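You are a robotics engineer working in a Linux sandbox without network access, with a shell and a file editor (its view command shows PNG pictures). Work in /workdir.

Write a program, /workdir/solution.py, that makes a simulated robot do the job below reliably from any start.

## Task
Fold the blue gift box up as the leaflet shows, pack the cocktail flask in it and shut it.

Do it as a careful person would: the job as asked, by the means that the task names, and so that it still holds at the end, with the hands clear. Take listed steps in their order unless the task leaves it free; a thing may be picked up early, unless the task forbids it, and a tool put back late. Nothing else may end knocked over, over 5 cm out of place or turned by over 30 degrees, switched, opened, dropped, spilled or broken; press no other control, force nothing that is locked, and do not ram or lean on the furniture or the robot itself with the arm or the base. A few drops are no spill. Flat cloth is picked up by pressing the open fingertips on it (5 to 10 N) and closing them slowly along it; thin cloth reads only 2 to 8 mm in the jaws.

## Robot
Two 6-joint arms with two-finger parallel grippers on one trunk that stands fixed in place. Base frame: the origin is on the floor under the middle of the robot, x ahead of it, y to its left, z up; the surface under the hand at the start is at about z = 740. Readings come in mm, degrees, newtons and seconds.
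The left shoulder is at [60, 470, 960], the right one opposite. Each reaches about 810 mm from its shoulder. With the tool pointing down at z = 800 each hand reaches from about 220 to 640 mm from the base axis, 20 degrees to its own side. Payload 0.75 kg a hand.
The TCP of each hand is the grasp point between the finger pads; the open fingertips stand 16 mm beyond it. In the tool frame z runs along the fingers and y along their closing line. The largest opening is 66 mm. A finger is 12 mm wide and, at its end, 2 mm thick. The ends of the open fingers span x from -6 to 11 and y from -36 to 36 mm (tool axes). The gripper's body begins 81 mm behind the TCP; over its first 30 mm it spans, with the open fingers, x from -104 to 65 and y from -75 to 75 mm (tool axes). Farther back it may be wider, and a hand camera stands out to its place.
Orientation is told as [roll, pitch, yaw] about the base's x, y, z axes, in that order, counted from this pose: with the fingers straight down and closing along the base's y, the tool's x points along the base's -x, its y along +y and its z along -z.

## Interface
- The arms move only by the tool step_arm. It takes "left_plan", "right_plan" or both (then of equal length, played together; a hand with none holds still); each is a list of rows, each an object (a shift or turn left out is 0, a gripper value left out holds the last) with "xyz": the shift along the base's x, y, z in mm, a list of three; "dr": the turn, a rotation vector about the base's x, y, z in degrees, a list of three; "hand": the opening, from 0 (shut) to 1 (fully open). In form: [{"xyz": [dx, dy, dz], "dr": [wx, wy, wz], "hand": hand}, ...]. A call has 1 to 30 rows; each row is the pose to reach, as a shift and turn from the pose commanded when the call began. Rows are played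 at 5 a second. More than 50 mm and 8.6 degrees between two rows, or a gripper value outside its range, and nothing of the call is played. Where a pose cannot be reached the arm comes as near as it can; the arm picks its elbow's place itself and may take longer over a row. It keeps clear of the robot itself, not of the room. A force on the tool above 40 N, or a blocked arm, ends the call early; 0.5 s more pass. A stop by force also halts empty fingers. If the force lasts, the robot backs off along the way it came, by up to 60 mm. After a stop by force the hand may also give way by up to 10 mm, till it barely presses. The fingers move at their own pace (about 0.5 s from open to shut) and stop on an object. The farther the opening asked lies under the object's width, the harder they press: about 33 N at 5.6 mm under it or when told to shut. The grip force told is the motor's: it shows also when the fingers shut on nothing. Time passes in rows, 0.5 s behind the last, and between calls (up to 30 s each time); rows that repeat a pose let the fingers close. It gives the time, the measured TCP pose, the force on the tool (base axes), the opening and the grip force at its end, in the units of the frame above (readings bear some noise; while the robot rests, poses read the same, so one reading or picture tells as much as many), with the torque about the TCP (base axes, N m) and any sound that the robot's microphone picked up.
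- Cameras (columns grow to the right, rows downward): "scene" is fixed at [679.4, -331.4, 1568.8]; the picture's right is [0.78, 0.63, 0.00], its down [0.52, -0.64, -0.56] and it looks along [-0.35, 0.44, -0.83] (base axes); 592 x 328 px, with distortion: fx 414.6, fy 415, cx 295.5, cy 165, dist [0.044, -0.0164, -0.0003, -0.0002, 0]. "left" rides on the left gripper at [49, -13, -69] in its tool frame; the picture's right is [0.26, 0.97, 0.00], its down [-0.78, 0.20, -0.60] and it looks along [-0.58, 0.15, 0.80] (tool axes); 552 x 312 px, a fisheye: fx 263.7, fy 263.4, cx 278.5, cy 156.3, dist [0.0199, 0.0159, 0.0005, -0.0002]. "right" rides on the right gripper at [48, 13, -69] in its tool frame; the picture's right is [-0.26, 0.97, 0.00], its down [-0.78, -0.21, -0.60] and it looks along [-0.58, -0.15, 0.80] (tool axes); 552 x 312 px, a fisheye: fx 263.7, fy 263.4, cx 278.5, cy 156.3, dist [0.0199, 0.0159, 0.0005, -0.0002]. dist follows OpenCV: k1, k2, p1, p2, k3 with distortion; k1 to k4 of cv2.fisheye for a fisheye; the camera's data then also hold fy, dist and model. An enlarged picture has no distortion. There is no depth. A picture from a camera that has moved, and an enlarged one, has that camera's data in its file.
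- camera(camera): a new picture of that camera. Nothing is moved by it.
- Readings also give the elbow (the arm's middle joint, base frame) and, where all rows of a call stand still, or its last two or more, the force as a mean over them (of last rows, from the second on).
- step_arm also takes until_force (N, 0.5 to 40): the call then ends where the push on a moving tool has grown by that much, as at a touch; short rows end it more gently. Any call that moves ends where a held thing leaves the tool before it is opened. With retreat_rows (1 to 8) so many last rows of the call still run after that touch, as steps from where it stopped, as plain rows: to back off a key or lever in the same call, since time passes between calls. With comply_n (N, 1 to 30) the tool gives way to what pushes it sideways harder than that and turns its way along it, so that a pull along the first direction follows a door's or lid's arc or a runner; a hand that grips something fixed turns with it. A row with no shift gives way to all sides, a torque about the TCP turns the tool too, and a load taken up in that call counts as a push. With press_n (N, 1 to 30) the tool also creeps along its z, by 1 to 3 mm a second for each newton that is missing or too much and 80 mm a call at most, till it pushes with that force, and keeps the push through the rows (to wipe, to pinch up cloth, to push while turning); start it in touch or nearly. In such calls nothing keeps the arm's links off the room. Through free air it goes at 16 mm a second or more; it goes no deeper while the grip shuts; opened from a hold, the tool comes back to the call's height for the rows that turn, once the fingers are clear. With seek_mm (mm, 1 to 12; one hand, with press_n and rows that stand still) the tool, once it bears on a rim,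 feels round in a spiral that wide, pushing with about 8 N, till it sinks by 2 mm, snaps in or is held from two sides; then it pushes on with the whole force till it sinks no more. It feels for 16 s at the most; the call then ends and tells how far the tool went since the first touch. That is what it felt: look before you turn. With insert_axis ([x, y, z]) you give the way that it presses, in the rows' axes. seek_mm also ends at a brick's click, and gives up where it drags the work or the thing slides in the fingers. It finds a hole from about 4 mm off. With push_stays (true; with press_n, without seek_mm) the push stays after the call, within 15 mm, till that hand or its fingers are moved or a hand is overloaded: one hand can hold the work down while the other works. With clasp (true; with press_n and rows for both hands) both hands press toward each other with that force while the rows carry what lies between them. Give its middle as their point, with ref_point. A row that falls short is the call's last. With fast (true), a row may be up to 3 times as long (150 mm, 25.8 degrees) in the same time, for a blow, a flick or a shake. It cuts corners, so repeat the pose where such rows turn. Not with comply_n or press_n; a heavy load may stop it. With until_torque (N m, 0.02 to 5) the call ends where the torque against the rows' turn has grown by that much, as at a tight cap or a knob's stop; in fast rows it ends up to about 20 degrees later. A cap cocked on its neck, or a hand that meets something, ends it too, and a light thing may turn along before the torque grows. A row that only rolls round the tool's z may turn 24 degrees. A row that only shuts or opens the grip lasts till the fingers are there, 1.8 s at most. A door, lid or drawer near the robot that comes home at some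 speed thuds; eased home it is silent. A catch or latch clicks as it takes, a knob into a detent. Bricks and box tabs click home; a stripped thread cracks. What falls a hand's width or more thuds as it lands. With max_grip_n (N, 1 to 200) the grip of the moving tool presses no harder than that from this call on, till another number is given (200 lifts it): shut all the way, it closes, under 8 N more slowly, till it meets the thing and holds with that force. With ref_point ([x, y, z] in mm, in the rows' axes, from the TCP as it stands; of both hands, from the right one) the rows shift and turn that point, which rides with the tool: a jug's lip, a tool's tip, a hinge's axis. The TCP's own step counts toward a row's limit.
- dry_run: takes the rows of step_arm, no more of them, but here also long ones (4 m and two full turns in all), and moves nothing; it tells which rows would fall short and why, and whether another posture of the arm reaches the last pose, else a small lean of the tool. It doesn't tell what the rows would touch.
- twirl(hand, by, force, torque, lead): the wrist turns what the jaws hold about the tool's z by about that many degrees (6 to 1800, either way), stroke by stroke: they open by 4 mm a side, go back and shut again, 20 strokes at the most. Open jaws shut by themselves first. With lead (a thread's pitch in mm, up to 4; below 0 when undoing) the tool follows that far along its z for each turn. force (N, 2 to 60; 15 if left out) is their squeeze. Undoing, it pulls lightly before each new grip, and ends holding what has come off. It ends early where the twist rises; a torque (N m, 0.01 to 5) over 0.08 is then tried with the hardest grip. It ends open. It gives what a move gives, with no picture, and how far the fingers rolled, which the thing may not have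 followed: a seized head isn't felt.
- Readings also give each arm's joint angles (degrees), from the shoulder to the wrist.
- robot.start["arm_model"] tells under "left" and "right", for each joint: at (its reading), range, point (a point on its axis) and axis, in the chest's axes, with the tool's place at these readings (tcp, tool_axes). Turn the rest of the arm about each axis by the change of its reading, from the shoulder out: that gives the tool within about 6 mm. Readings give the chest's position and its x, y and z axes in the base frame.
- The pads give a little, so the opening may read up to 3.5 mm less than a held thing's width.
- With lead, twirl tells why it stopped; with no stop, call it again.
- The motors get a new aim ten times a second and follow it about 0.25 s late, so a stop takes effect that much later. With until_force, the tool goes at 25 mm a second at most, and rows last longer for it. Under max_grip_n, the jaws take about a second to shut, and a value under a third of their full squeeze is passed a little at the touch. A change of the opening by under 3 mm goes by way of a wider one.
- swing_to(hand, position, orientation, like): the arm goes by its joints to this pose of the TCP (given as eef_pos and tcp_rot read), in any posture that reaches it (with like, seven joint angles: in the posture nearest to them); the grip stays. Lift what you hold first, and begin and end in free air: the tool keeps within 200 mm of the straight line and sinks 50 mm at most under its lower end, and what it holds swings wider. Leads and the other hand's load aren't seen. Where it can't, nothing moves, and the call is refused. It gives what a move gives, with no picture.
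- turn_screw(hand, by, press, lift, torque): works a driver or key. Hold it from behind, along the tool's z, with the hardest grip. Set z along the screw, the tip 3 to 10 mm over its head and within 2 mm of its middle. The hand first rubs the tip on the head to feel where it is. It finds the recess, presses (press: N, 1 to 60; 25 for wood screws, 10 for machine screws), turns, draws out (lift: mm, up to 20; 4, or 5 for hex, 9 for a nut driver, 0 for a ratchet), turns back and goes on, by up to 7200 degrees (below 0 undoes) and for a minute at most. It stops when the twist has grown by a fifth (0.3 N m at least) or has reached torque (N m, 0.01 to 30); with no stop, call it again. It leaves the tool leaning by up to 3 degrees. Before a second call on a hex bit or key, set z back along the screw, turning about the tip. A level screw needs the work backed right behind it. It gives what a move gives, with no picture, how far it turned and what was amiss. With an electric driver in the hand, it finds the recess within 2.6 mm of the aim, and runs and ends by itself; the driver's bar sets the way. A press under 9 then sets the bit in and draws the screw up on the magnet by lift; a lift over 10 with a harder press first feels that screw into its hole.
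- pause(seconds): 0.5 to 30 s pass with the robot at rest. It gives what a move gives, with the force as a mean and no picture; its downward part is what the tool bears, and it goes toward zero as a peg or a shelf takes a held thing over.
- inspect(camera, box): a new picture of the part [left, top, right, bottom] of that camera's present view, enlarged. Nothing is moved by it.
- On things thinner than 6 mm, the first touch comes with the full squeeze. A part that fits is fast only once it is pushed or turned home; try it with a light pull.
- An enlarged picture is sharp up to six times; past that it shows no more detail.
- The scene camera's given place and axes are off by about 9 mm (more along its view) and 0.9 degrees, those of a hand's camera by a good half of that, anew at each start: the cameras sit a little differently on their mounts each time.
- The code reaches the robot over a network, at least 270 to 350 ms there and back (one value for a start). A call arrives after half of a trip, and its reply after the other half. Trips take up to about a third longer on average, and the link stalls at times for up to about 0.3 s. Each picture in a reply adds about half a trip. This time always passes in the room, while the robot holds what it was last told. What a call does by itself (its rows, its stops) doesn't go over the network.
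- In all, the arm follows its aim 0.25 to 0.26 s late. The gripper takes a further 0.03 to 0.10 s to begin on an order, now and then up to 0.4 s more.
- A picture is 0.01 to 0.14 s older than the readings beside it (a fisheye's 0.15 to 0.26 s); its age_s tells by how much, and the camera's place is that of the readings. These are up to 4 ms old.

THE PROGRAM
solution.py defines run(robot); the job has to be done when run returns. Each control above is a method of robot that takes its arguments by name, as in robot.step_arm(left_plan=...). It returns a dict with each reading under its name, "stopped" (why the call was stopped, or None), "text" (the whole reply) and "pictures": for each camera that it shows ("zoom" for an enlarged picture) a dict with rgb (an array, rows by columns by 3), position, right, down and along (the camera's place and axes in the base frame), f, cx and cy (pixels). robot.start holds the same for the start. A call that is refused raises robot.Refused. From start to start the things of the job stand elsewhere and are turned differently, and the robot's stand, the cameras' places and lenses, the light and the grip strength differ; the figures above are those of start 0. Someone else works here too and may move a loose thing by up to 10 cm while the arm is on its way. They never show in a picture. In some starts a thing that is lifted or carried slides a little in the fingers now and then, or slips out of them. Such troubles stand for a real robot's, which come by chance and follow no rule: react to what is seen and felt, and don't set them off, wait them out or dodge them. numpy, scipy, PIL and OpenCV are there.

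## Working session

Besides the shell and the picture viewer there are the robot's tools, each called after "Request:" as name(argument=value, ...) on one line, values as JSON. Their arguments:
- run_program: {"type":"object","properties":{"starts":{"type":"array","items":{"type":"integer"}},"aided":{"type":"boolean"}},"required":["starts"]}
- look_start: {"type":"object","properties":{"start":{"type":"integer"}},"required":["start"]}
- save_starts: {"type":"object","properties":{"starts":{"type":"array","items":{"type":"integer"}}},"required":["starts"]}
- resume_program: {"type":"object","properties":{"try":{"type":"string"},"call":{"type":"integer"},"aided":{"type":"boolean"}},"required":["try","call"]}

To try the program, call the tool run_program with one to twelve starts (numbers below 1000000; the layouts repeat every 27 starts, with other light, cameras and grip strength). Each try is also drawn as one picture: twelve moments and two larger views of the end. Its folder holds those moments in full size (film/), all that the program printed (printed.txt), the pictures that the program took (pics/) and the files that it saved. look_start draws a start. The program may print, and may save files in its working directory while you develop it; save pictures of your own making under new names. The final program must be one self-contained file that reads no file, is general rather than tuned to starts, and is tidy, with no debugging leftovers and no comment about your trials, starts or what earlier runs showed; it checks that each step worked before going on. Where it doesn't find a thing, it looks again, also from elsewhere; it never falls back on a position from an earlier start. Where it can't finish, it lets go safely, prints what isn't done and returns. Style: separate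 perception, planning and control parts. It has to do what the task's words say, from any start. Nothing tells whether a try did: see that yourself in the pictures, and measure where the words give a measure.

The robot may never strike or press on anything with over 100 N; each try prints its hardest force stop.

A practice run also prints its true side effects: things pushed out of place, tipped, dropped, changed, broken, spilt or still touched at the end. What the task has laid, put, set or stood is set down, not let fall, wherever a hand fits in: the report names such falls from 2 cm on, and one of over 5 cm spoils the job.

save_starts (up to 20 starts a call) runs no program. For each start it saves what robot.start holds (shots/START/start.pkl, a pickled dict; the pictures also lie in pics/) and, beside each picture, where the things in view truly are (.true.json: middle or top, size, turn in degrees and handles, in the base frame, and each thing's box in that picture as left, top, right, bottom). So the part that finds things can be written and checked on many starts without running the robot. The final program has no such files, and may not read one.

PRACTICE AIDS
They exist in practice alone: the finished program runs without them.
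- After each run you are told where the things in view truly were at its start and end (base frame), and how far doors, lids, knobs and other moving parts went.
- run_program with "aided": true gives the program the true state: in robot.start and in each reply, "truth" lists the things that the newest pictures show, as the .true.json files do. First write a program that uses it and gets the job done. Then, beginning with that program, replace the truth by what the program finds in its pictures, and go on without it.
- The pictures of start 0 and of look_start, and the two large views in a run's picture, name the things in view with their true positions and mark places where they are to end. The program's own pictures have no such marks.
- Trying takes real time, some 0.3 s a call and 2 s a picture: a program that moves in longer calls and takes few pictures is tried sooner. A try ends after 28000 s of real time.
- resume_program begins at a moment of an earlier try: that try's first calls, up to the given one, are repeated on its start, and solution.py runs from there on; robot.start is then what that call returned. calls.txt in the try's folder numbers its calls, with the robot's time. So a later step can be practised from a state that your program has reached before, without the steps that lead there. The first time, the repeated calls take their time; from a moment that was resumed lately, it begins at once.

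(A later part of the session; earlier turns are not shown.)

```bash
cd /workdir && cat src/d1_space.py src/d2_plans.py
```

```text
# ----------------------------------------------------------------------------
# Planning: the shape of the arms, and ways through free space
# ----------------------------------------------------------------------------
HAND_BLOCKS = [((-20, -76, -118), (30, 76, -94)), ((38, -24, -112), (66, 24, -84)),
               ((-115, -26, -160), (-62, 26, -116)), ((-70, -30, -150), (30, 30, -116)),
               ((-28, -34, -235), (28, 34, -118))]
ROBOT_BLOCKS = [((-400, -700, 855), (182, 700, 915)), ((-400, -150, 0), (120, 150, 855))]
ARM_RADIUS = 34.0
BENT_WRIST = np.radians(25)
NO_ROOM = -99.0


class Way:
    """A waypoint: true fingertip pose, finger gap (mm) and the force (N) to push with.

    The force acts at the point `at`. With `rest` the command no longer leads the joints' friction."""

    def __init__(self, tip=None, axes=None, gap=None, push=(0, 0, 0), at=None, rest=False, rows=1):
        self.tip, self.axes, self.gap, self.rest, self.rows = tip, axes, gap, rest, rows
        self.push = np.r_[push, np.zeros(3) if at is None else np.cross(at - tip, push)]


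@lru_cache(None)
def hand_blocks(gap):
    """The hand as blocks in its tool axes, from the point between the fingertips."""
    blocks = list(HAND_BLOCKS)
    for near, far in ((0, 8), (8, 18), (18, 30), (30, 46), (46, 66), (66, 94)):
        inner, outer = gap / 2 + 0.08 * near, gap / 2 + min(2 + 0.42 * far, 26)
        width = min(5.5 + 0.32 * far, 28)
        blocks += [((-width, inner, -far), (width, outer, -near)), ((-width, -outer, -far), (width, -inner, -near))]
    return np.array(blocks, float)


@lru_cache(None)
def hand_points(gap):
    points = []
    for low, high in hand_blocks(gap):
        lines = [np.linspace(a, b, int((b - a) / 30) + 2) for a, b in zip(low, high)]
        points.append(np.stack(np.meshgrid(*lines), -1).reshape(-1, 3))
    return np.vstack(points)


def block_distance(points, blocks):
    blocks = np.asarray(blocks, float)
    beyond = np.maximum(blocks[:, 0] - points[:, None], points[:, None] - blocks[:, 1])
    return float((np.linalg.norm(np.maximum(beyond, 0), axis=2) + np.minimum(beyond.max(2), 0)).min())


class Shape:
    """The room that an arm takes up at true joint angles q."""

    def __init__(self, hand, q, gap):
        elbow, wrist, self.tip, self.axes, _ = chain(hand, q)
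        self.gap = 6 * int(round(gap / 6))
        self.spine = np.linspace(wrist, elbow, 9)
        self.points = self.tip + hand_points(self.gap) @ self.axes.T
        self.links = (wrist, elbow), (elbow, shoulder_of(hand))

    def hulls(self, fingers_only):
        """The corners of convex bodies that hold the arm with a little to spare."""
        corners = np.array(list(product((0, 1), repeat=3)))
        blocks = hand_blocks(self.gap)[len(HAND_BLOCKS) * fingers_only:] + np.array([[-1], [1]]) * (2 if fingers_only else 5)
        bodies = [self.tip + block[corners, (0, 1, 2)] @ self.axes.T for block in blocks]
        return bodies + [np.vstack([end + 64 * (corners - 0.5) for end in link]) for link in self.links if not fingers_only]

    def distance(self, points, limit=60.0):
        """Distance to a cloud of points, up to `limit`."""
        if not len(points):
            return limit
        limit = min(limit, cdist(points, self.spine).min() - ARM_RADIUS)
        local = (points - self.tip) @ self.axes
        near = local[np.all(np.abs(local - (-25, 0, -118)) < vec(90, 76, 118) + max(limit, 0), axis=1)]
        return min(limit, block_distance(near, hand_blocks(self.gap))) if len(near) else limit

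    def distance_to_arm(self, other):
        return min(self.distance(other.points), other.distance(self.points),
                   cdist(self.spine, other.spine).min() - 2 * ARM_RADIUS)

    def distance_to_robot(self):
        return min(block_distance(self.points, ROBOT_BLOCKS), block_distance(self.spine, ROBOT_BLOCKS) - ARM_RADIUS)

    def height(self):
        return self.points[:, 2].min() - TABLE_Z


def posture(hand, tip, axes, bend=1, room=0.0):
    """True joint angles for a pose, the wrist bent down (1) or up (-1), well within all limits; or None."""
    q = inverse(hand, tip, axes, vec(0, 0, 1.5, 0, 1.2, 0))
    if q is None:
        return None
    if q[4] * bend < 0:
        q[3:] = q[3] + np.pi, -q[4], q[5] + np.pi
    q[[3, 5]] = (q[[3, 5]] + np.pi) % (2 * np.pi) - np.pi
    return q if joint_room(q) > room else None


def joint_room(q):
    """Degrees to the nearest joint limit or to the straight wrist."""
    return np.degrees(min((q - SAFE_MIN).min(), (SAFE_MAX - q).min(), abs(q[4]) - STRAIGHT_WRIST))


def joint_line(hand, start, end, step=38.0, swivel=7.0):
    """Joint angles from start (left out) to end, a row of the robot apart."""
    if start[4] * end[4] < 0 and np.abs(end - start)[[0, 1, 2, 3, 5]].max() > 1e-9:
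        before, after = (start + (end - start) * start[4] / (start[4] - end[4]) for _ in range(2))
        before[4], after[4] = np.sign(start[4]) * BENT_WRIST, np.sign(end[4]) * BENT_WRIST
        return joint_line(hand, start, before) + joint_line(hand, before, after) + joint_line(hand, after, end)
    poses = [forward(hand, q) for q in np.linspace(start, end, 7)]
    pace = max(max(np.linalg.norm(b[0] - a[0]) / step, np.linalg.norm(turn_of(b[1] @ a[1].T)) / swivel)
               for a, b in zip(poses, poses[1:]))
    count = max(6 * pace, np.degrees(np.abs(end - start).max()) / 12)
    return list(np.linspace(start, end, int(count) + 2)[1:])


def plan_route(hand, start, end, gap, other, things, load=None):
    """A way in joint space that keeps clear of the other arm, the robot, the table and the things."""
    def room(q):
        shape = Shape(hand, q, gap)
        loaded = 60.0 if load is None else cdist(shape.tip + load @ shape.axes.T, things).min()
        return vec(shape.height(), shape.distance_to_robot(), shape.distance_to_arm(other), shape.distance(things), loaded)

    def shifted(q, shift):
        tip, axes = forward(hand, q)
        found = posture(hand, tip + shift, axes, np.sign(q[4]))
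        return q if found is None or np.abs(found - q).max() > 1.2 else found

    wanted = vec(30, 15, 30, 22, 28)
    ends = [(forward(hand, q)[0], np.minimum(room(q) - 2.0, wanted)) for q in (start, end)]

    def clear(q):
        tip = forward(hand, q)[0]
        least = np.min([need + 0.1 * max(np.linalg.norm(tip - at) - 30, 0) for at, need in ends] + [wanted], 0)
        return np.all(room(q) >= least)

    homeward = unit((shoulder_of(hand) - forward(hand, end)[0]) * (0, 1, 0))
    routes = [[]] + [[shifted(start, a * UP + b * homeward), shifted(end, a * UP + b * homeward)]
                     for a, b in ((35, 0), (70, 0), (40, 70), (120, 40), (70, 140), (190, 100))]
    rng = np.random.default_rng(0)
    for _ in range(120):
        vias = [shifted(q, rng.uniform((-60, -90, 0), (90, 90, 200)) + 50 * homeward) for q in (start, end)]
        middle = (vias[0] + vias[1]) / 2 + rng.normal(0, 0.25, 6) - vec(0, 0.2, 0, 0, 0, 0)
        middle[4] = np.sign(end[4]) * max(middle[4] * np.sign(end[4]), 1.2 * BENT_WRIST)
        routes.append([vias[0], np.clip(middle, SAFE_MIN, SAFE_MAX), vias[1]])
    for vias in routes:
        stops = [start] + vias + [end]
        line = [q for a, b in zip(stops, stops[1:]) for q in joint_line(hand, a, b)]
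        if all(clear(q) for q in line[::3] + line[1::3] + line[2::3]):
            return line
    return None


def clearance(hand, ways, things, bend=1, enough=10.0):
    """The least room (mm, or degrees of a joint) that the arm has along the waypoints."""
    q, room = posture(hand, ways[0].tip, ways[0].axes, bend), enough
    joints, gap = [], 0
    for way in ways:
        q = None if q is None else inverse(hand, way.tip, way.axes, q)
        if q is None or joint_room(q) < -3:
            return NO_ROOM
        gap = gap if way.gap is None else way.gap
        joints.append((q, gap))
    for q, gap in joints:
        shape = Shape(hand, q, gap)
        body = shape.points[(shape.points - shape.tip) @ shape.axes[:, 2] < -31]
        room = min(room, body[:, 2].min() - TABLE_Z - 3, shape.distance_to_robot() - 10, shape.distance(things, room),
                   joint_room(q) + 3)
    return room


# ----------------------------------------------------------------------------
# Planning: the moves of the job. A plan is a list of steps: (name, waypoints or a finger gap)
# ----------------------------------------------------------------------------
def stance(frame, lean_x, lean_y, azimuth):
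    """Tool axes for a hand leaning towards the frame's X and Y, its camera side towards the azimuth."""
    z = -vec(np.tan(np.radians(lean_x)), np.tan(np.radians(lean_y)), 1)
    return frame.axes @ tool_axes(z, x=vec(cosd(azimuth), sind(azimuth), 0))


def plan_room(hand, plan, things, enough=10.0, bend=1):
    return clearance(hand, [way for _, ways in plan if isinstance(ways, list) for way in ways], things, bend, enough)


def view_way(hand, target, azimuth, elevation, distance, roll=0.0):
    """The pose from which the hand's camera looks at the target, over the fingers."""
    sight = -vec(cosd(elevation) * cosd(azimuth), cosd(elevation) * sind(azimuth), sind(elevation))
    camera, aim = vec(48.5, -13 * SIDE[hand], -69 - TIP), vec(-0.45, 0.12 * SIDE[hand], 0.88)
    axes = tool_axes(sight, x=-UP) @ rot_z(np.radians(roll)) @ tool_axes(aim, x=vec(1, 0, 0)).T
    return Way(target - distance * sight - axes @ camera, axes, MAX_GAP)


def press_plan(box, hand, x, y, pose, gap, force):
    """Set the fingertips on the card and press."""
    point, axes = box.frame(x, y, CARD), stance(box.frame, *pose)
    return [("start", [Way(point + 10 * UP - 60 * axes[:, 2], axes, gap)]), ("near", [Way(point + 11 * UP, axes)]),
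            ("touch", [Way(point + UP, axes, rows=2), Way(point + UP, axes, push=-force * UP, rest=True, rows=2)])]


class Pinch:
    """The ways of a hand that lifts a flat ear: one finger presses before its crease, the other takes its edge up."""

    SPARE = 4.0

    def __init__(self, box, hand, wall):
        panel, self.roll = PANELS["%s %s ear" % (hand, wall)], -SIDE[hand]
        self.hinge, self.out = box.frame(*panel.hinge[:2], 0), box.frame.dir(panel.outward)
        self.inner, self.tilt = panel.length + self.SPARE - MAX_GAP, 42.0 if wall == "back" else 45.0

    def way(self, lean, along, z, span=MAX_GAP, force=0.0, **more):
        axes = tool_axes(-self.out * sind(lean) - UP * cosd(lean), y=self.out * self.roll)
        inner = self.hinge + along * self.out + z * UP
        return Way(inner + axes[:, 1] * self.roll * span / 2, axes, push=-force * UP, at=inner, **more)

    def along(self, arm):
        """Where the inner finger is, outward from the crease."""
        tip, axes = arm.pose
        return (tip - axes[:, 1] * self.roll * arm.gap / 2 - self.hinge) @ self.out

    def steps(self):
        way, inner = self.way, self.inner
        return [("start", [way(3, inner, 66, gap=MAX_GAP)]), ("near", [way(3, inner, 22)]), ("near", [way(3, inner, 7)]),
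                ("tilt", [way(-self.tilt, inner, 3, 45, gap=45)])]


def pinch_plan(box, hand, wall):
    return Pinch(box, hand, wall).steps()


EAR_GRIP = 18.0
WALL_TURNS = (0, 20, 40, 60, 80, 90, 100, 110, 120, 130, 140, 170)
EAR_TURNS = {"back": (55, 39, 29, 17, 4, -10, -28, -45, -58, -66, -72, -74),
             "front": (50, 40, 30, 22, 10, 0, -12, -25, -26, -28, -32, -36)}


def ear_grip(box, hand, wall, angle, back=0.0, below=0.0, **more):
    """The pose of a hand on its ear of a wall that is folded by this angle."""
    ear, sx, sy = "%s %s ear" % (hand, wall), 1 if wall == "back" else -1, SIDE[hand]
    axes, origin = box.changed({wall + " wall": angle, ear: np.interp(angle, WALL_TURNS, EAR_TURNS[wall])}).placement(ear)
    z = -vec(sx * sind(30), sy * cosd(30), 0)
    tip = vec(sx * 84.5, sy * (85 + EAR_GRIP), CARD / 2 - below) - back * z
    return Way(axes @ tip + origin, axes @ tool_axes(z, y=-sx * sy * UP), **more)


def wall_plan(box, hand, wall):
    """Raise a wall by its ear and take it far beyond the right angle, since the crease springs back."""
    def way(angle, **more):
        return ear_grip(box, hand, wall, angle, **more)

    def sweep(first, last, force):
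        return [way(a, push=-force * UP) for a in np.linspace(first, last, abs(last - first) // 6 + 2)[1:]]

    now = int(np.clip(box.angles[wall + " wall"], 0, 66))
    return [("start", [way(now, back=36, below=5, gap=50 if wall == "back" else 45)]),
            ("near", [way(now, back=30, below=5)]), ("near", [way(now, back=24, below=4)]), ("in", [way(now, back=9, below=3)]),
            ("gripped", [way(now, back=4, gap=16, rows=2), way(now, gap=0, rows=4)]),
            ("raised", sweep(now, 72, 0)), ("over", sweep(72, 120, 3) + sweep(120, 142, 4)), ("back", sweep(138, 110, 3)),
            ("off", [way(110, gap=30, rows=2), way(110, back=60)])]


def wall_room_plan(box, hand, wall):
    return [(name, ways[::-3][::-1]) for name, ways in wall_plan(box, hand, wall) if name not in ("near", "back")]


def ear_plan(box, hand, wall, pose, peak=134.0):
    """Push an ear in with the fingertips, low and far from its crease, well past the right angle."""
    s, inward, frame = SIDE[hand], 1 if wall == "front" else -1, box.frame
    slant, axes = 16 * cosd(box.angles[wall + " wall"]), stance(frame, pose[0], s * pose[1], s * pose[2])

    def way(x, y, z=17.0, **more):
        return Way(frame(inward * (x - slant - 51.5), s * (85 + y), z), axes, 0, **more)

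    def on_ear(angle, **more):
        c, n = cosd(angle), sind(angle)
        push = (1.2 + angle / 120) * frame.dir(inward * c, -s * n, -0.6 * (angle > 60))
        return way(34 * n - 5 * c, 34 * c + 5 * n, push=push, **more)

    behind = min(box.angles["%s %s ear" % (hand, wall)], 0)
    start, end = way(-22 + 44 * sind(behind), 35 * cosd(behind)), way(30, 28)
    return [("start", [Way(start.tip - 45 * axes[:, 2], axes, 0)]), ("near", [start]),
            ("half", [way(-6 + 34 * sind(behind), 34 * cosd(behind)), way(-6, 36), way(8, 37)] + [on_ear(a) for a in (40, 55, 70)]),
            ("in", [on_ear(a) for a in np.linspace(80, peak, 7)]),
            ("held", [on_ear(peak, rest=True, rows=20)]),
            ("off", [on_ear(a) for a in (peak - 20, 100)] + [end, Way(end.tip - 45 * axes[:, 2], axes, 0)])]


def front_grip(frame, hand, angle, lean, azimuth, back=0.0, **more):
    """The pose of a hand that holds the front wall, which stands at this angle, on its own side."""
    axes = frame.axes @ turn((0, angle - 90, 0)) @ stance(Frame(0, 0, 0), 0, SIDE[hand] * lean, azimuth)
    tip = Box(frame, {"front wall": angle}).place("front wall", (-79.5, SIDE[hand] * 45, CARD / 2))
    return Way(tip - back * axes[:, 2], axes, **more)


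def front_grip_plan(box, hand, lean, azimuth):
    def way(**more):
        return front_grip(box.frame, hand, box.angles["front wall"], lean, azimuth, **more)

    return [("start", [way(back=55, gap=34)]), ("near", [way()]), ("gripped", 0)]


def front_hold_plan(box, hand, lean, azimuth):
    """All that a hand does while it holds the front wall."""
    return [("held", [front_grip(box.frame, hand, angle, lean + more, azimuth, gap=0) for angle, more in ((76, 0), (76, 10), (93, 0))])]


def panel_grip(box, name, x, y, slant, flip, back=0.0, **more):
    """A grip across a panel at (x, y) of the flat blank, the hand coming from the lid's end and from that side."""
    axes, origin = box.placement(name)
    z = -vec(cosd(slant), np.sign(y) * sind(slant), 0)
    return Way(axes @ (vec(x, y, CARD / 2) - back * z) + origin, axes @ tool_axes(z, y=flip * UP), **more)


def draw_plan(box, hand, slant, flip):
    def way(angle, **more):
        return panel_grip(box.changed({"back wall": angle}), "lid", 170, SIDE[hand] * 80, slant, flip, **more)

    now = box.angles["back wall"]
    return [("start", [way(now, back=70, gap=40)]), ("near", [way(now)]), ("gripped", 0),
            ("drawn", [way(86, rows=3), way(93, push=-3 * UP, rows=2), way(92, push=-10 * UP, rows=3)])]


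def side_grip_plan(box, hand, lean, azimuth):
    tip, axes = box.frame(-12, SIDE[hand] * 85, 29), stance(box.frame, lean, 0, azimuth)
    return [("start", [Way(tip - 65 * axes[:, 2], axes, 30)]), ("near", [Way(tip, axes, 30)]), ("gripped", 0)]


FLASK_GRIP = -10.0


def pick_plan(flask, lean, side, twist, flip):
    """Take the flask across its width."""
    axes = stance(Frame(0, 0, flask.heading + twist), lean, side, flip)
    tip = flask(FLASK_GRIP, 0, 8 + 0.4 * abs(side))

    def way(back, lift, gap=None):
        return Way(tip - back * axes[:, 2] + lift * UP, axes, gap)

    return [("start", [way(35, 40, MAX_GAP)]), ("near", [way(28, 0)]), ("down", [way(0, 0)]), ("gripped", 0), ("up", [way(0, 80)])]


def put_plan(flask, lean, side, twist, flip):
    axes = stance(flask, lean, side, flip)

    def way(lift, **more):
        return Way(flask(FLASK_GRIP, 0, 8 + 0.4 * abs(side) + lift), axes, **more)

    return [("start", [way(70)]), ("down", [way(12), way(-2, rows=3)]), ("free", MAX_GAP), ("up", [way(70)])]


def nudge_plan(flask, hand, end, lean, flip):
    """Hook the shut fingers behind one end of the flask and draw it towards the shoulder."""
    home = unit((shoulder_of(hand) - flask.origin) * (1, 1, 0))
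    far = -np.sign(home @ flask.axes[:, 1])
    facing = Frame(0, 0, np.degrees(np.arctan2(home[1], home[0])))
    hook = flask(54, far * 9, 7) if end > 0 else flask(-52, far * FLASK_SIZE[1] / 2, 7)
    pull = unit(home - far * flask.axes[:, 1])

    def way(along, lift):
        return Way(hook + along * pull + lift * UP, stance(facing, lean - 0.2 * (along + 24), 0, flip), 0)

    return [("start", [way(-20, 70)]), ("near", [way(-24, 25)]), ("down", [way(-24, 3)]),
            ("drawn", [way(0, 1), way(30, 0), way(60, 0)]), ("up", [way(45, 8), way(45, 70)])]


def pack_plan(box, lean, flip):
    """Lay the flask in the box, the hand tilted away from the lid."""
    heading = -90 * np.sign(lean)
    level = stance(Frame(0, 0, heading), lean, 0, flip)

    def way(x, z, tilt, **more):
        return Way(box.frame(x, FLASK_GRIP * sind(heading), z), box.frame.axes @ turn((0, -tilt, 0)) @ level, **more)

    return [("start", [way(-25, 95, 18)]), ("near", [way(-10, 72, 18)]), ("in", [way(-2, 50, 16), way(2, 34, 13)]),
            ("down", [way(4, 17, 10, rows=3)]), ("free", 59),
            ("out", [way(3, 34, 12), way(0, 52, 16), way(-10, 72, 18), way(-35, 110, 18)])]


class Wing:
    """The ways of a hand that pushes a wing of the lid round."""

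    def __init__(self, box, hand, lean, azimuth):
        self.frame, self.side, self.lean, self.azimuth = box.frame, SIDE[hand], lean, azimuth
        self.now, self.hinge = (box.frame.local(b.place("lid", (148, self.side * 77.3, CARD / 2)))
                                for b in (box, box.changed({"back wall": 91, "lid": 2})))

    def way(self, x, y, angle, back=0.0, **more):
        axes = stance(self.frame, np.interp(angle, (0, 150), (6, -32)), self.side * self.lean, self.azimuth)
        return Way(self.frame(self.hinge + vec(-x, self.side * y, 0)) - back * axes[:, 2], axes, 0, **more)

    def normal(self, angle):
        return self.frame.dir(-cosd(angle), -self.side * sind(angle), 0)

    def on(self, angle, force, **more):
        c, n, reach = cosd(angle), sind(angle), np.interp(angle, (12, 50), (23, 29))
        return self.way(reach * n - 5 * c + 6 * min(c, 0), reach * c + 5 * n, angle, push=force * self.normal(angle), **more)

    def plan(self, peak=170.0):
        behind = self.hinge[0] - self.now[0] - 20
        return [("start", [self.way(behind, 24, 0, back=45)]), ("near", [self.way(behind, 24, 0)]),
                ("round", [self.on(a, 3) for a in np.linspace(12, peak, 8)]),
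                ("held", [self.on(peak, 2.5, rest=True, rows=20)]),
                ("off", [self.on(a, 1) for a in (peak - 20, 110)] + [self.way(30, 22, 90), self.way(30, 22, 90, back=45)])]


def tuck_plan(box, hand, slant, flip, peak=108.0):
    def way(state, **more):
        return panel_grip(state, "tuck flap", 216, SIDE[hand] * 12, slant, flip, **more)

    def folded(tuck, force, **more):
        return way(box.changed({"back wall": 91, "lid": -1 - tuck / 15, "tuck flap": tuck}), push=-force * UP, **more)

    return [("start", [way(box, back=80, gap=44)]), ("near", [way(box)]), ("gripped", 0),
            ("half", [way(box, push=-5 * UP, rows=2)] + [folded(a, 9) for a in (0, 15, 30, 45, 60)]),
            ("folded", [folded(a, 9) for a in np.linspace(72, peak, 4)] + [folded(peak, 9, rows=8)]),
            ("back", [folded(90, 9), folded(72, 5), folded(56, 0)]), ("free", 26), ("off", [folded(56, 0, back=60)])]


class Corner:
    """The ways of a hand whose fingers straddle the crease between the lid and its tuck flap."""

    def __init__(self, box, hand, slant):
        self.box, self.side, self.slant = box, SIDE[hand], slant

    def state(self, lid, tuck):
        return self.box.changed({"back wall": 91, "lid": lid - 1, "tuck flap": tuck})

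    def way(self, point, lean, span, finger, back=0.0, **more):
        """The rear (1) or the front (-1) fingertip is at the point."""
        frame = self.box.frame
        axes = frame.axes @ turn((0, lean, 0)) @ tool_axes(-vec(0, self.side * sind(self.slant), cosd(self.slant)), y=vec(1, 0, 0))
        edge_of_tip = 5.5 * sind(self.slant) * frame.dir(sind(lean), 0, cosd(lean))
        return Way(point - finger * axes[:, 1] * span / 2 + edge_of_tip - back * axes[:, 2], axes, **more)

    def on_tuck(self, state, reach, lean, span, **more):
        return self.way(state.place("tuck flap", (202 + reach, 0, -0.5)), lean, span, -1, **more)

    def on_lid(self, state, reach, lean, span, **more):
        return self.way(state.place("lid", (202 - reach, 0, -0.5)), lean, span, 1, **more)

    def plan(self, tuck=104.0, reach=37.0):
        ends = [self.state(0, tuck).place(name, (202 + d, 0, -0.5)) for name, d in (("lid", 2 - reach), ("tuck flap", reach))]
        chord = self.box.frame.axes.T @ (ends[0] - ends[1])
        span, slope = np.linalg.norm(chord), np.degrees(np.arctan2(-chord[2], chord[0]))

        def pushed(lid, angle, force):
            return self.on_tuck(self.state(lid, angle), reach, slope - 22, span, push=-force * UP)

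        def gripped(lid):
            return self.on_tuck(self.state(lid, tuck), reach, slope - lid, span, push=-2 * UP)

        def pressed(lid, lean, force, **more):
            return self.on_lid(self.state(lid, 0), reach - 2, lean, span, push=-force * UP, **more)

        rest = self.box.angles["tuck flap"]
        return [("start", [self.on_tuck(self.box, reach, slope - 22, span, back=45, gap=span)]),
                ("near", [self.on_tuck(self.box, reach, slope - 22, span, back=6)]),
                ("down", [pushed(1, rest + 6, 1), pushed(6, 75, 2), pushed(12, 88, 3)]),
                ("down", [pushed(18, 98, 3.5), pushed(22, tuck, 3.5)]),
                ("leaning", [gripped(a) for a in (30, 38)]),
                ("leaning", [gripped(a) for a in (46, 54)]),
                ("entering", [gripped(a) for a in (59, 63)]),
                ("entered", [gripped(a) for a in (67, 71)]),
                ("loose", [pressed(74, -18, 4), pressed(78, -2, 5)]),
                ("shut", [pressed(84, 8, 6), pressed(90, 10, 9, rows=3)]),
                ("held", [pressed(90, 10, 9, rest=True, rows=28)]),
                ("off", [pressed(87, 10, 0, rows=3), pressed(87, 10, 0, back=70)])]


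class SideFlap:
    """The ways of a hand that works on a side flap."""

    def __init__(self, box, hand, x, lean_x, azimuth):
        self.box, self.hand, self.x, self.lean_x, self.azimuth = box, hand, x, lean_x, azimuth

    def on(self, rise, bend, curl, reach):
        """A point on the inner wall's outer face, for given angles of the flap's three creases."""
        names = [self.hand + " " + part for part in ("outer wall", "wall top", "inner wall")]
        box = self.box.changed(dict(zip(names, (rise, bend, curl))))
        return box.place(names[2], (self.x, SIDE[self.hand] * (146.1 + reach), -0.5))

    def at(self, y, z):
        return self.box.frame(self.x, SIDE[self.hand] * y, z)

    def way(self, point, lean, span, finger, push=(0, 0), **more):
        """The outer (1) or the inner (-1) fingertip is at the point."""
        s, frame = SIDE[self.hand], self.box.frame
        axes = frame.axes @ turn((-s * lean, 0, 0)) @ stance(Frame(0, 0, 0), self.lean_x * (1 - lean / 80), 0, self.azimuth)
        across = axes[:, 1] * np.sign(axes[:, 1] @ frame.dir(0, s, 0))
        return Way(point - finger * across * span / 2, axes, span, frame.dir(0, s * push[0], push[1]), **more)

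    def raising(self):
        way, on, at = self.way, self.on, self.at
        return [("start", [way(at(235, 60), 52, 66, 1)]),
                ("near", [way(at(212, 12), 52, 66, 1)]),
                ("under", [way(at(168, 10), 52, 66, 1)]),
                ("lift", [way(on(a, 2, 2, 22), 52, 66, 1, rows=3) for a in (10, 18)]),
                ("half", [way(on(a, 3, 3, 24), 50, 66, 1, (-1, 1)) for a in (28, 38, 50)]),
                ("up", [way(on(a, 5, 4, 26), 46, 66, 1, (-2, 0)) for a in (64, 78, 90)]),
                ("curl", [way(on(91, b, 10, 26), 44, 66, 1, (-5, -1)) for b in (15, 28, 42)]),
                ("curl", [way(on(91, 56, c, 25), 40, 66, 1, (-3, -3)) for c in (14, 30, 45)]),
                ("wait", [way(on(91, 56, 45, 25), 40, 66, 1, (-2, -3), rest=True, rows=8)]),
                ("loose", [way(on(*a, 26), 46, 66, 1) for a in ((85, 40, 28), (65, 28, 20), (40, 22, 14))]),
                ("away", [way(at(190, 90), 48, 66, 1)])]

    def rolling(self):
        way, on, at = self.way, self.on, self.at
        return [("start", [way(at(185, 90), 40, 26, -1)]),
                ("near", [way(at(160, 50), 38, 26, -1)]),
                ("up again", [way(on(a, b, c, 10), 36, 26, -1, (-2, 0))
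                              for a, b, c in ((40, 28, 22), (55, 30, 24), (70, 32, 26), (82, 34, 28), (91, 36, 30))]),
                ("bend", [way(on(91, 52, 34, 11), 26, 26, -1, (-3, -7))]),
                ("bend", [way(on(90, 70, 36, 12), 16, 26, -1, (-2, -9))]),
                ("bend", [way(on(90, 86, 38, 16), 8, 26, -1, (-1, -7))]),
                ("down", [way(at(91, 38), 3, 26, 1, (0, -5), rows=2)]),
                ("down", [way(at(91, 27), 0, 26, 1, (0, -3), rows=2)]),
                ("low", [way(at(92, 16), 0, 26, 1, rows=3)])]
```

```bash
cd /workdir && cat src/d3_tasks.py
```

```text
# ----------------------------------------------------------------------------
# Planning: which way a hand does its work, and where the box lies for it
# ----------------------------------------------------------------------------
class Task:
    """Work for one hand. maker(box, hand, *option) plans it; it may touch panels with these words in their names."""

    def __init__(self, hand, maker, options, touches=(), enough=8.0, bend=1, state=None):
        self.hand, self.maker, self.options, self.touches = hand, maker, list(options), touches
        self.enough, self.bend, self.state = enough, bend, state

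    def plan(self, box, option):
        return self.maker(box, self.hand, *option)

    def room(self, box, around, option, spare=0.0):
        """How much more than enough room this option leaves, up to `spare`."""
        things = np.vstack([box.changed(self.state).raised(self.touches), around])
        return plan_room(self.hand, self.plan(box, option), things, self.enough + spare, self.bend) - self.enough

    def best(self, box, around, spare=0.0):
        return first_best(self.options, lambda option: self.room(box, around, option, spare), spare)


def first_best(options, room, wanted=0.0):
    """The first option that has the wanted room, or else the roomiest; and its room."""
    best = None, -np.inf
    for option in options:
        best = max(best, (option, room(option)), key=lambda pair: pair[1])
        if best[1] >= wanted - 1e-6:
            break
    return best


def flap_of(side):
    return [side + " " + part for part in ("outer wall", "wall top", "inner wall", "front ear", "back ear")]


def pinch_task(wall):
    return Task("left", pinch_plan, [(wall,)], ["left %s ear" % wall], 4)


def wall_task(wall):
    return Task("left", wall_room_plan, [(wall,)], ["left %s ear" % wall], 3, bend=1 if wall == "back" else -1)


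def hold_task(wall):
    poses = product((-15, -25), (-25, -35, -45), (90, 150, 180))
    return Task("right", press_plan, [(-15 if wall == "back" else 0, -35, pose, 0, 25) for pose in poses],
                enough=4, state={wall + " wall": 85})


FRONT_GRIPS = list(product((20, 26, 14, 34), (90, -90)))


def front_grip_task(hand):
    return Task(hand, front_grip_plan, FRONT_GRIPS, ["front wall"], 4)


def front_hold_task(hand):
    return Task(hand, front_hold_plan, FRONT_GRIPS, ["wall", "ear"], 6)


def ear_task(hand, wall):
    poses = {"front": ((10, 39, -153), (10, 40, -11), (5, 45, -11)), "back": ((-20, 48, 180), (-15, 48, 180), (-9, 47, -166))}
    return Task(hand, ear_plan, [(wall, pose) for pose in poses[wall]], ["%s %s ear" % (hand, wall)], 6)


def side_task(hand, work):
    return Task(hand, lambda *arguments: work(SideFlap(*arguments)),
                ((-15, -20, 180), (-10, -24, 180), (-8, -12, 0), (-5, -18, 0)), flap_of(hand),
                -2 if work is SideFlap.rolling else 5, state={"back wall": 92})


def draw_task(hand):
    return Task(hand, draw_plan, product((40, 50, 30), (1, -1)), ["lid", "tuck"], 5)


def side_grip_task(hand):
    return Task(hand, side_grip_plan, product((-25, -31, -19), (180, 0)), flap_of(hand), 5)


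def wing_task(hand):
    return Task(hand, lambda *arguments: Wing(*arguments).plan(), product((46, 40, 52), (180, 0)), [hand + " lid wing"], 1)


def tuck_task(hand):
    return Task(hand, tuck_plan, product((18, 24, 12, 30), (-1,)), ["tuck", "lid"], 2)


def lid_task(hand):
    return Task(hand, lambda *arguments: Corner(*arguments).plan(), product((15, 20, 10, 25)), ["lid", "tuck", "front"], 6)


def flap_angles(side, *angles):
    return dict(zip(flap_of(side), angles))


BACK_UP = {"back wall": 78}
WALLS_UP = {**BACK_UP, "front wall": 78}
LEFT_UP = {**WALLS_UP, **flap_angles("left", 48, 34, 15, 80, 80)}
BOTH_UP = {**LEFT_UP, **flap_angles("right", 48, 34, 15, 80, 80)}
RIGHT_DONE = {**BOTH_UP, "back wall": 87, "front wall": 87, **flap_angles("right", 90, 85, 95, 90, 90)}
TRAY = {**RIGHT_DONE, **flap_angles("left", 90, 85, 95, 90, 90)}
WINGS_IN = {**TRAY, "left lid wing": 88, "right lid wing": 88}


class Stage:
    """A part of the job that is done with the box in one place: the place liked best, and the tasks with their states."""

    def __init__(self, place, *work):
        self.place, self.work = vec(*place), work

    def room(self, frame, world, floor=NO_ROOM):
        """The least room to spare with the box in this frame; the search ends once it is below `floor`."""
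        room = world.room_for(Box(frame, self.work[0][0]))
        for angles, task in self.work:
            if room < floor:
                break
            room = min(room, task.best(Box(frame, angles), world.points)[1])
        return room

    def find_place(self, world, misses=()):
        """A near place that leaves enough room, also when it is missed by each of `misses`."""
        shifts = np.array(list(product(np.arange(-90, 91, 10), np.arange(-105, 106, 15), np.arange(-30, 31, 5))))
        costs = 0.07 * np.linalg.norm(shifts * (1, 1, 3), axis=1)
        best, most = self.place, NO_ROOM
        for i in np.argsort(costs):
            room = 0.0
            for miss in [(0, 0, 0), *misses]:
                if room - costs[i] > most:
                    room = min(room, self.room(Frame(*(self.place + shifts[i] + miss)), world, most + costs[i]))
            if room - costs[i] > most:
                best, most = self.place + shifts[i], room - costs[i]
        return Frame(*best)


STAGES = {
    "back wall": Stage((322, 95, 4), ({}, wall_task("back")), ({}, pinch_task("back")), ({}, hold_task("back"))),
    "front wall": Stage((435, 92, -15), (BACK_UP, wall_task("front")), (BACK_UP, pinch_task("front")),
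                        (BACK_UP, hold_task("front")), (WALLS_UP, front_grip_task("right"))),
    "left flap": Stage((410, 95, -3), (WALLS_UP, front_hold_task("right")), (WALLS_UP, side_task("left", SideFlap.raising)),
                       (WALLS_UP, ear_task("left", "front")), (WALLS_UP, ear_task("left", "back")),
                       (LEFT_UP, front_grip_task("left"))),
    "right flap": Stage((405, 70, 0), (LEFT_UP, front_hold_task("left")), (LEFT_UP, ear_task("right", "back")),
                        (LEFT_UP, ear_task("right", "front")), (LEFT_UP, side_task("right", SideFlap.raising)),
                        (BOTH_UP, side_task("right", SideFlap.rolling)), (BOTH_UP, draw_task("left"))),
    "left roll": Stage((400, 85, 0), (RIGHT_DONE, side_grip_task("right")), (RIGHT_DONE, side_task("left", SideFlap.rolling))),
    "lid": Stage((410, 55, 5), (TRAY, side_grip_task("left")), (TRAY, side_grip_task("right")), (TRAY, wing_task("right")),
                 (TRAY, wing_task("left")), (WINGS_IN, tuck_task("left")), ({**WINGS_IN, "tuck flap": 55}, lid_task("left"))),
}


class World:
    """The table's outline, the leaflet, and the flask while it lies on the table."""

    def __init__(self, outline, leaflet, flask=None):
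        self.outline, self.leaflet, self.flask = outline, leaflet, flask
        self.fixed = leaflet_points(leaflet)
        self.points = self.fixed if flask is None else np.vstack([self.fixed, flask_points(flask)])

    def with_flask(self, flask):
        return World(self.outline, self.leaflet, flask)

    def support(self, points):
        """How far the points are inside the table's edge."""
        return min(cv2.pointPolygonTest(self.outline, (float(x), float(y)), True) for x, y, _ in points)

    def room_for(self, box):
        near = self.points[self.points[:, 2] < TABLE_Z + 60]
        gap = cdist(box.footprint()[:, :2], near[:, :2]).min()
        return min(self.support(box.place("base", PANELS["base"].ring)) - 12, gap - 12, 0.0)


def watch_way(hand, target, things, distance=400.0, azimuth=100.0):
    """A pose, on the hand's own side and out of the way, from which its camera sees the target."""
    def room(way):
        q = posture(hand, way.tip, way.axes)
        if q is None:
            return NO_ROOM
        shape = Shape(hand, q, MAX_GAP)
        return min(joint_room(q) - 10, shape.distance_to_robot() - 35, shape.distance(things) - 40, 0.0)

    options = product((0, -50, 50), (38, 48, 60), (0, 15, -15, 30, 45), (0, 40, -40))
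    return first_best((view_way(hand, target, SIDE[hand] * (azimuth + a), e, distance + d, roll) for d, e, a, roll in options), room)[0]


def survey_ways(hand, target, things, other, count=9):
    """Poses for pictures of the flat blank that together tell the most about the joints' offsets."""
    rng, options = np.random.default_rng(1), []
    for _ in range(900):
        way = view_way(hand, target + rng.uniform(-40, 40, 3) * (1, 1, 0), rng.uniform(0, 360), rng.uniform(42, 88),
                       rng.uniform(220, 340), rng.uniform(0, 360))
        q = posture(hand, way.tip, way.axes)
        if q is not None and joint_room(q) > 12:
            shape = Shape(hand, q, MAX_GAP)
            if min(shape.height() - 75, shape.distance_to_robot() - 45, shape.distance(things) - 55, shape.distance_to_arm(other) - 55) > 0:
                jac = jacobian(hand, q)
                jac[:3] += np.cross(jac[3:].T, target - way.tip).T
                stand = np.vstack([np.c_[np.eye(3), np.radians(np.cross(np.eye(3)[:2], target - shoulder_of(hand)).T)],
                                   np.c_[np.zeros((3, 3)), np.radians(np.eye(3)[:, :2])]])
                slopes = np.hstack([np.radians(jac), stand, np.vstack([way.axes, np.zeros((3, 3))])])
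                slopes *= vec(1, 1, 1, 250, 250, 250)[:, None]
                options.append((way, q, slopes.T @ slopes))
    known, chosen = np.diag(Mounts.HAND_DOUBTS[:-3] ** -2), []
    for _ in range(min(count, len(options))):
        chosen.append(options.pop(int(np.argmax([np.linalg.slogdet(known + option[2])[1] for option in options]))))
        known = known + chosen[-1][2]
    return [way for way, q, _ in sorted(chosen, key=lambda option: option[1][5])]


def slide_path(box, target, world):
    """Frames from the box's place to the target that keep it on the table and off the other things."""
    start, end = box.frame.params(), target.params()
    end[2] = start[2] + wrap(end[2] - start[2])
    count = int(max(abs(end[2] - start[2]) / 6, np.linalg.norm((end - start)[:2]) / 20)) + 2
    least = min(world.room_for(box), world.room_for(box.changed(frame=target))) - 1

    def path(bow):
        return [Frame(*(start + f * (end - start) + sind(180 * f) ** 0.5 * vec(*bow, 0))) for f in np.linspace(0, 0.99999, count + 2 * any(bow))]

    bows = [(0, 0)] + [(r * cosd(a), r * sind(a)) for r in (20, 40, 60, 90) for a in range(0, 360, 45)]
    return path(first_best(bows, lambda bow: min(world.room_for(box.changed(frame=f)) for f in path(bow)) - least)[0])


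def slide_move(box, path, world):
    """The hand, and the option of press_plan, that take the box farthest along the path; and how many frames that is."""
    spots = [(0, 186, MAX_GAP)] + [(77, 80, 42.0)] * int(box.angles["back wall"] < 10)
    best = None, None, 1
    for (x, y, gap), (hand, side), lean, azimuth in product(spots, product(HANDS, (1, -1)), (0, 15, -15, 30, -30, -42), (90, -90)):
        option, count = (x, side * y, (0, lean, azimuth), gap, 10), 0
        for frame in path:
            there = box.changed(frame=frame)
            if (world.support([frame(x + dx, side * y, 0) for dx in (-50, 50)]) < 10 or
                    plan_room(hand, press_plan(there, hand, *option), np.vstack([there.raised(), world.points])) < 3):
                break
            count += 1
        if count > best[2] * (1.5 if gap < MAX_GAP else 1):
            best = hand, option, count
        if best[2] == len(path):
            break
    return best


def flask_grip(hand, flask, things):
    """The best option of pick_plan, and its room to spare."""
    askew = [(0, 0), (8, 0), (-8, 0), (0, 12), (0, -12), *product((8, -8), (12, -12))]
    options = [(lean, side, twist, flip) for (side, twist), lean, flip
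               in product(askew, (20, -20, 30, -30, 10, -10, 0, 40, -40), (0, 180))]
    option, room = first_best(options, lambda o: plan_room(hand, pick_plan(flask, *o), things) - 7)
    return option, room + 3.5


def packing_grip(flask, box, things):
    """The best (lean, flip) for the right hand to take the flask and lay it in the box, and its room to spare."""
    lid = box.raised(without=["wall", "ear"])

    def room(option):
        pick, pack = plan_room("right", pick_plan(flask, option[0], 0, 0, option[1]), things), pack_plan(box, *option)
        return (pick if pick < 0 else min(pick, plan_room("right", pack, []), plan_room("right", pack[:1], lid))) - 7

    return first_best(product((20, -20, 30, -30, 10, -10), (0, 180)), room)


def ground_of(boxes):
    return np.vstack([box.points()[::2] for box in boxes])[:, :2]


def flask_margin(flask, ground):
    return cdist(flask_points(flask)[::2, :2], ground).min()


def flask_places(near, world):
    """Frames on the table, the nearest first."""
    spots = grid(np.arange(240, 640, 20), np.arange(-400, 200, 20), 0)[:, :2]
    spots = spots[cdist(spots, world.fixed[:, :2]).min(1) > 90]
    for x, y in spots[np.argsort(np.linalg.norm(spots - near[:2], axis=1))]:
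        if world.support([(x, y, 0)]) > 45:
            away = np.degrees(np.arctan2(y - shoulder_of("right")[1], x - shoulder_of("right")[0]))
            for heading in (0, 180, -20, 160, 20, 200, -45, 135):
                frame = Frame(x, y, away + heading)
                if world.support(flask_points(frame)[::4]) > 14:
                    yield frame


def find_parking(grip, ground, margin, tray, world):
    """A place for the flask, a margin off this ground, where the right hand can take it again beside the tray."""
    things = np.vstack([world.fixed, tray.raised()])
    for frame in flask_places(world.flask.origin, world):
        if (cdist([frame.origin[:2]], ground).min() > margin + 20 and flask_margin(frame, ground) > margin
                and plan_room("right", put_plan(frame, *grip), world.fixed) >= 4
                and all(packing_grip(Frame(*(frame.params() + miss)), tray, things)[1] >= 0 for miss in ((8, 8, 6), (8, 8, -6)))):
            return frame
    return None


def find_relay(grip, world):
    """A place where the left hand can put the flask for the right hand to take it."""
    for frame in flask_places(vec(470, -10), world):
        if plan_room("left", put_plan(frame, *grip), world.fixed) >= 4 and flask_grip("right", frame, world.fixed)[1] >= 3:
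            return frame
    return None


def nudge_move(flask, things):
    """The best (hand, end, lean, flip) for drawing the flask nearer, and its room to spare."""
    options = product(HANDS, (1, -1), (20, 30, 38, 44, 49), (0, 180))
    nearest = sorted(options, key=lambda o: np.linalg.norm((flask(40 * o[1], 0, 0) - shoulder_of(o[0]))[:2]))
    return first_best(nearest, lambda o: plan_room(o[0], nudge_plan(flask, *o), things) - 3)
```

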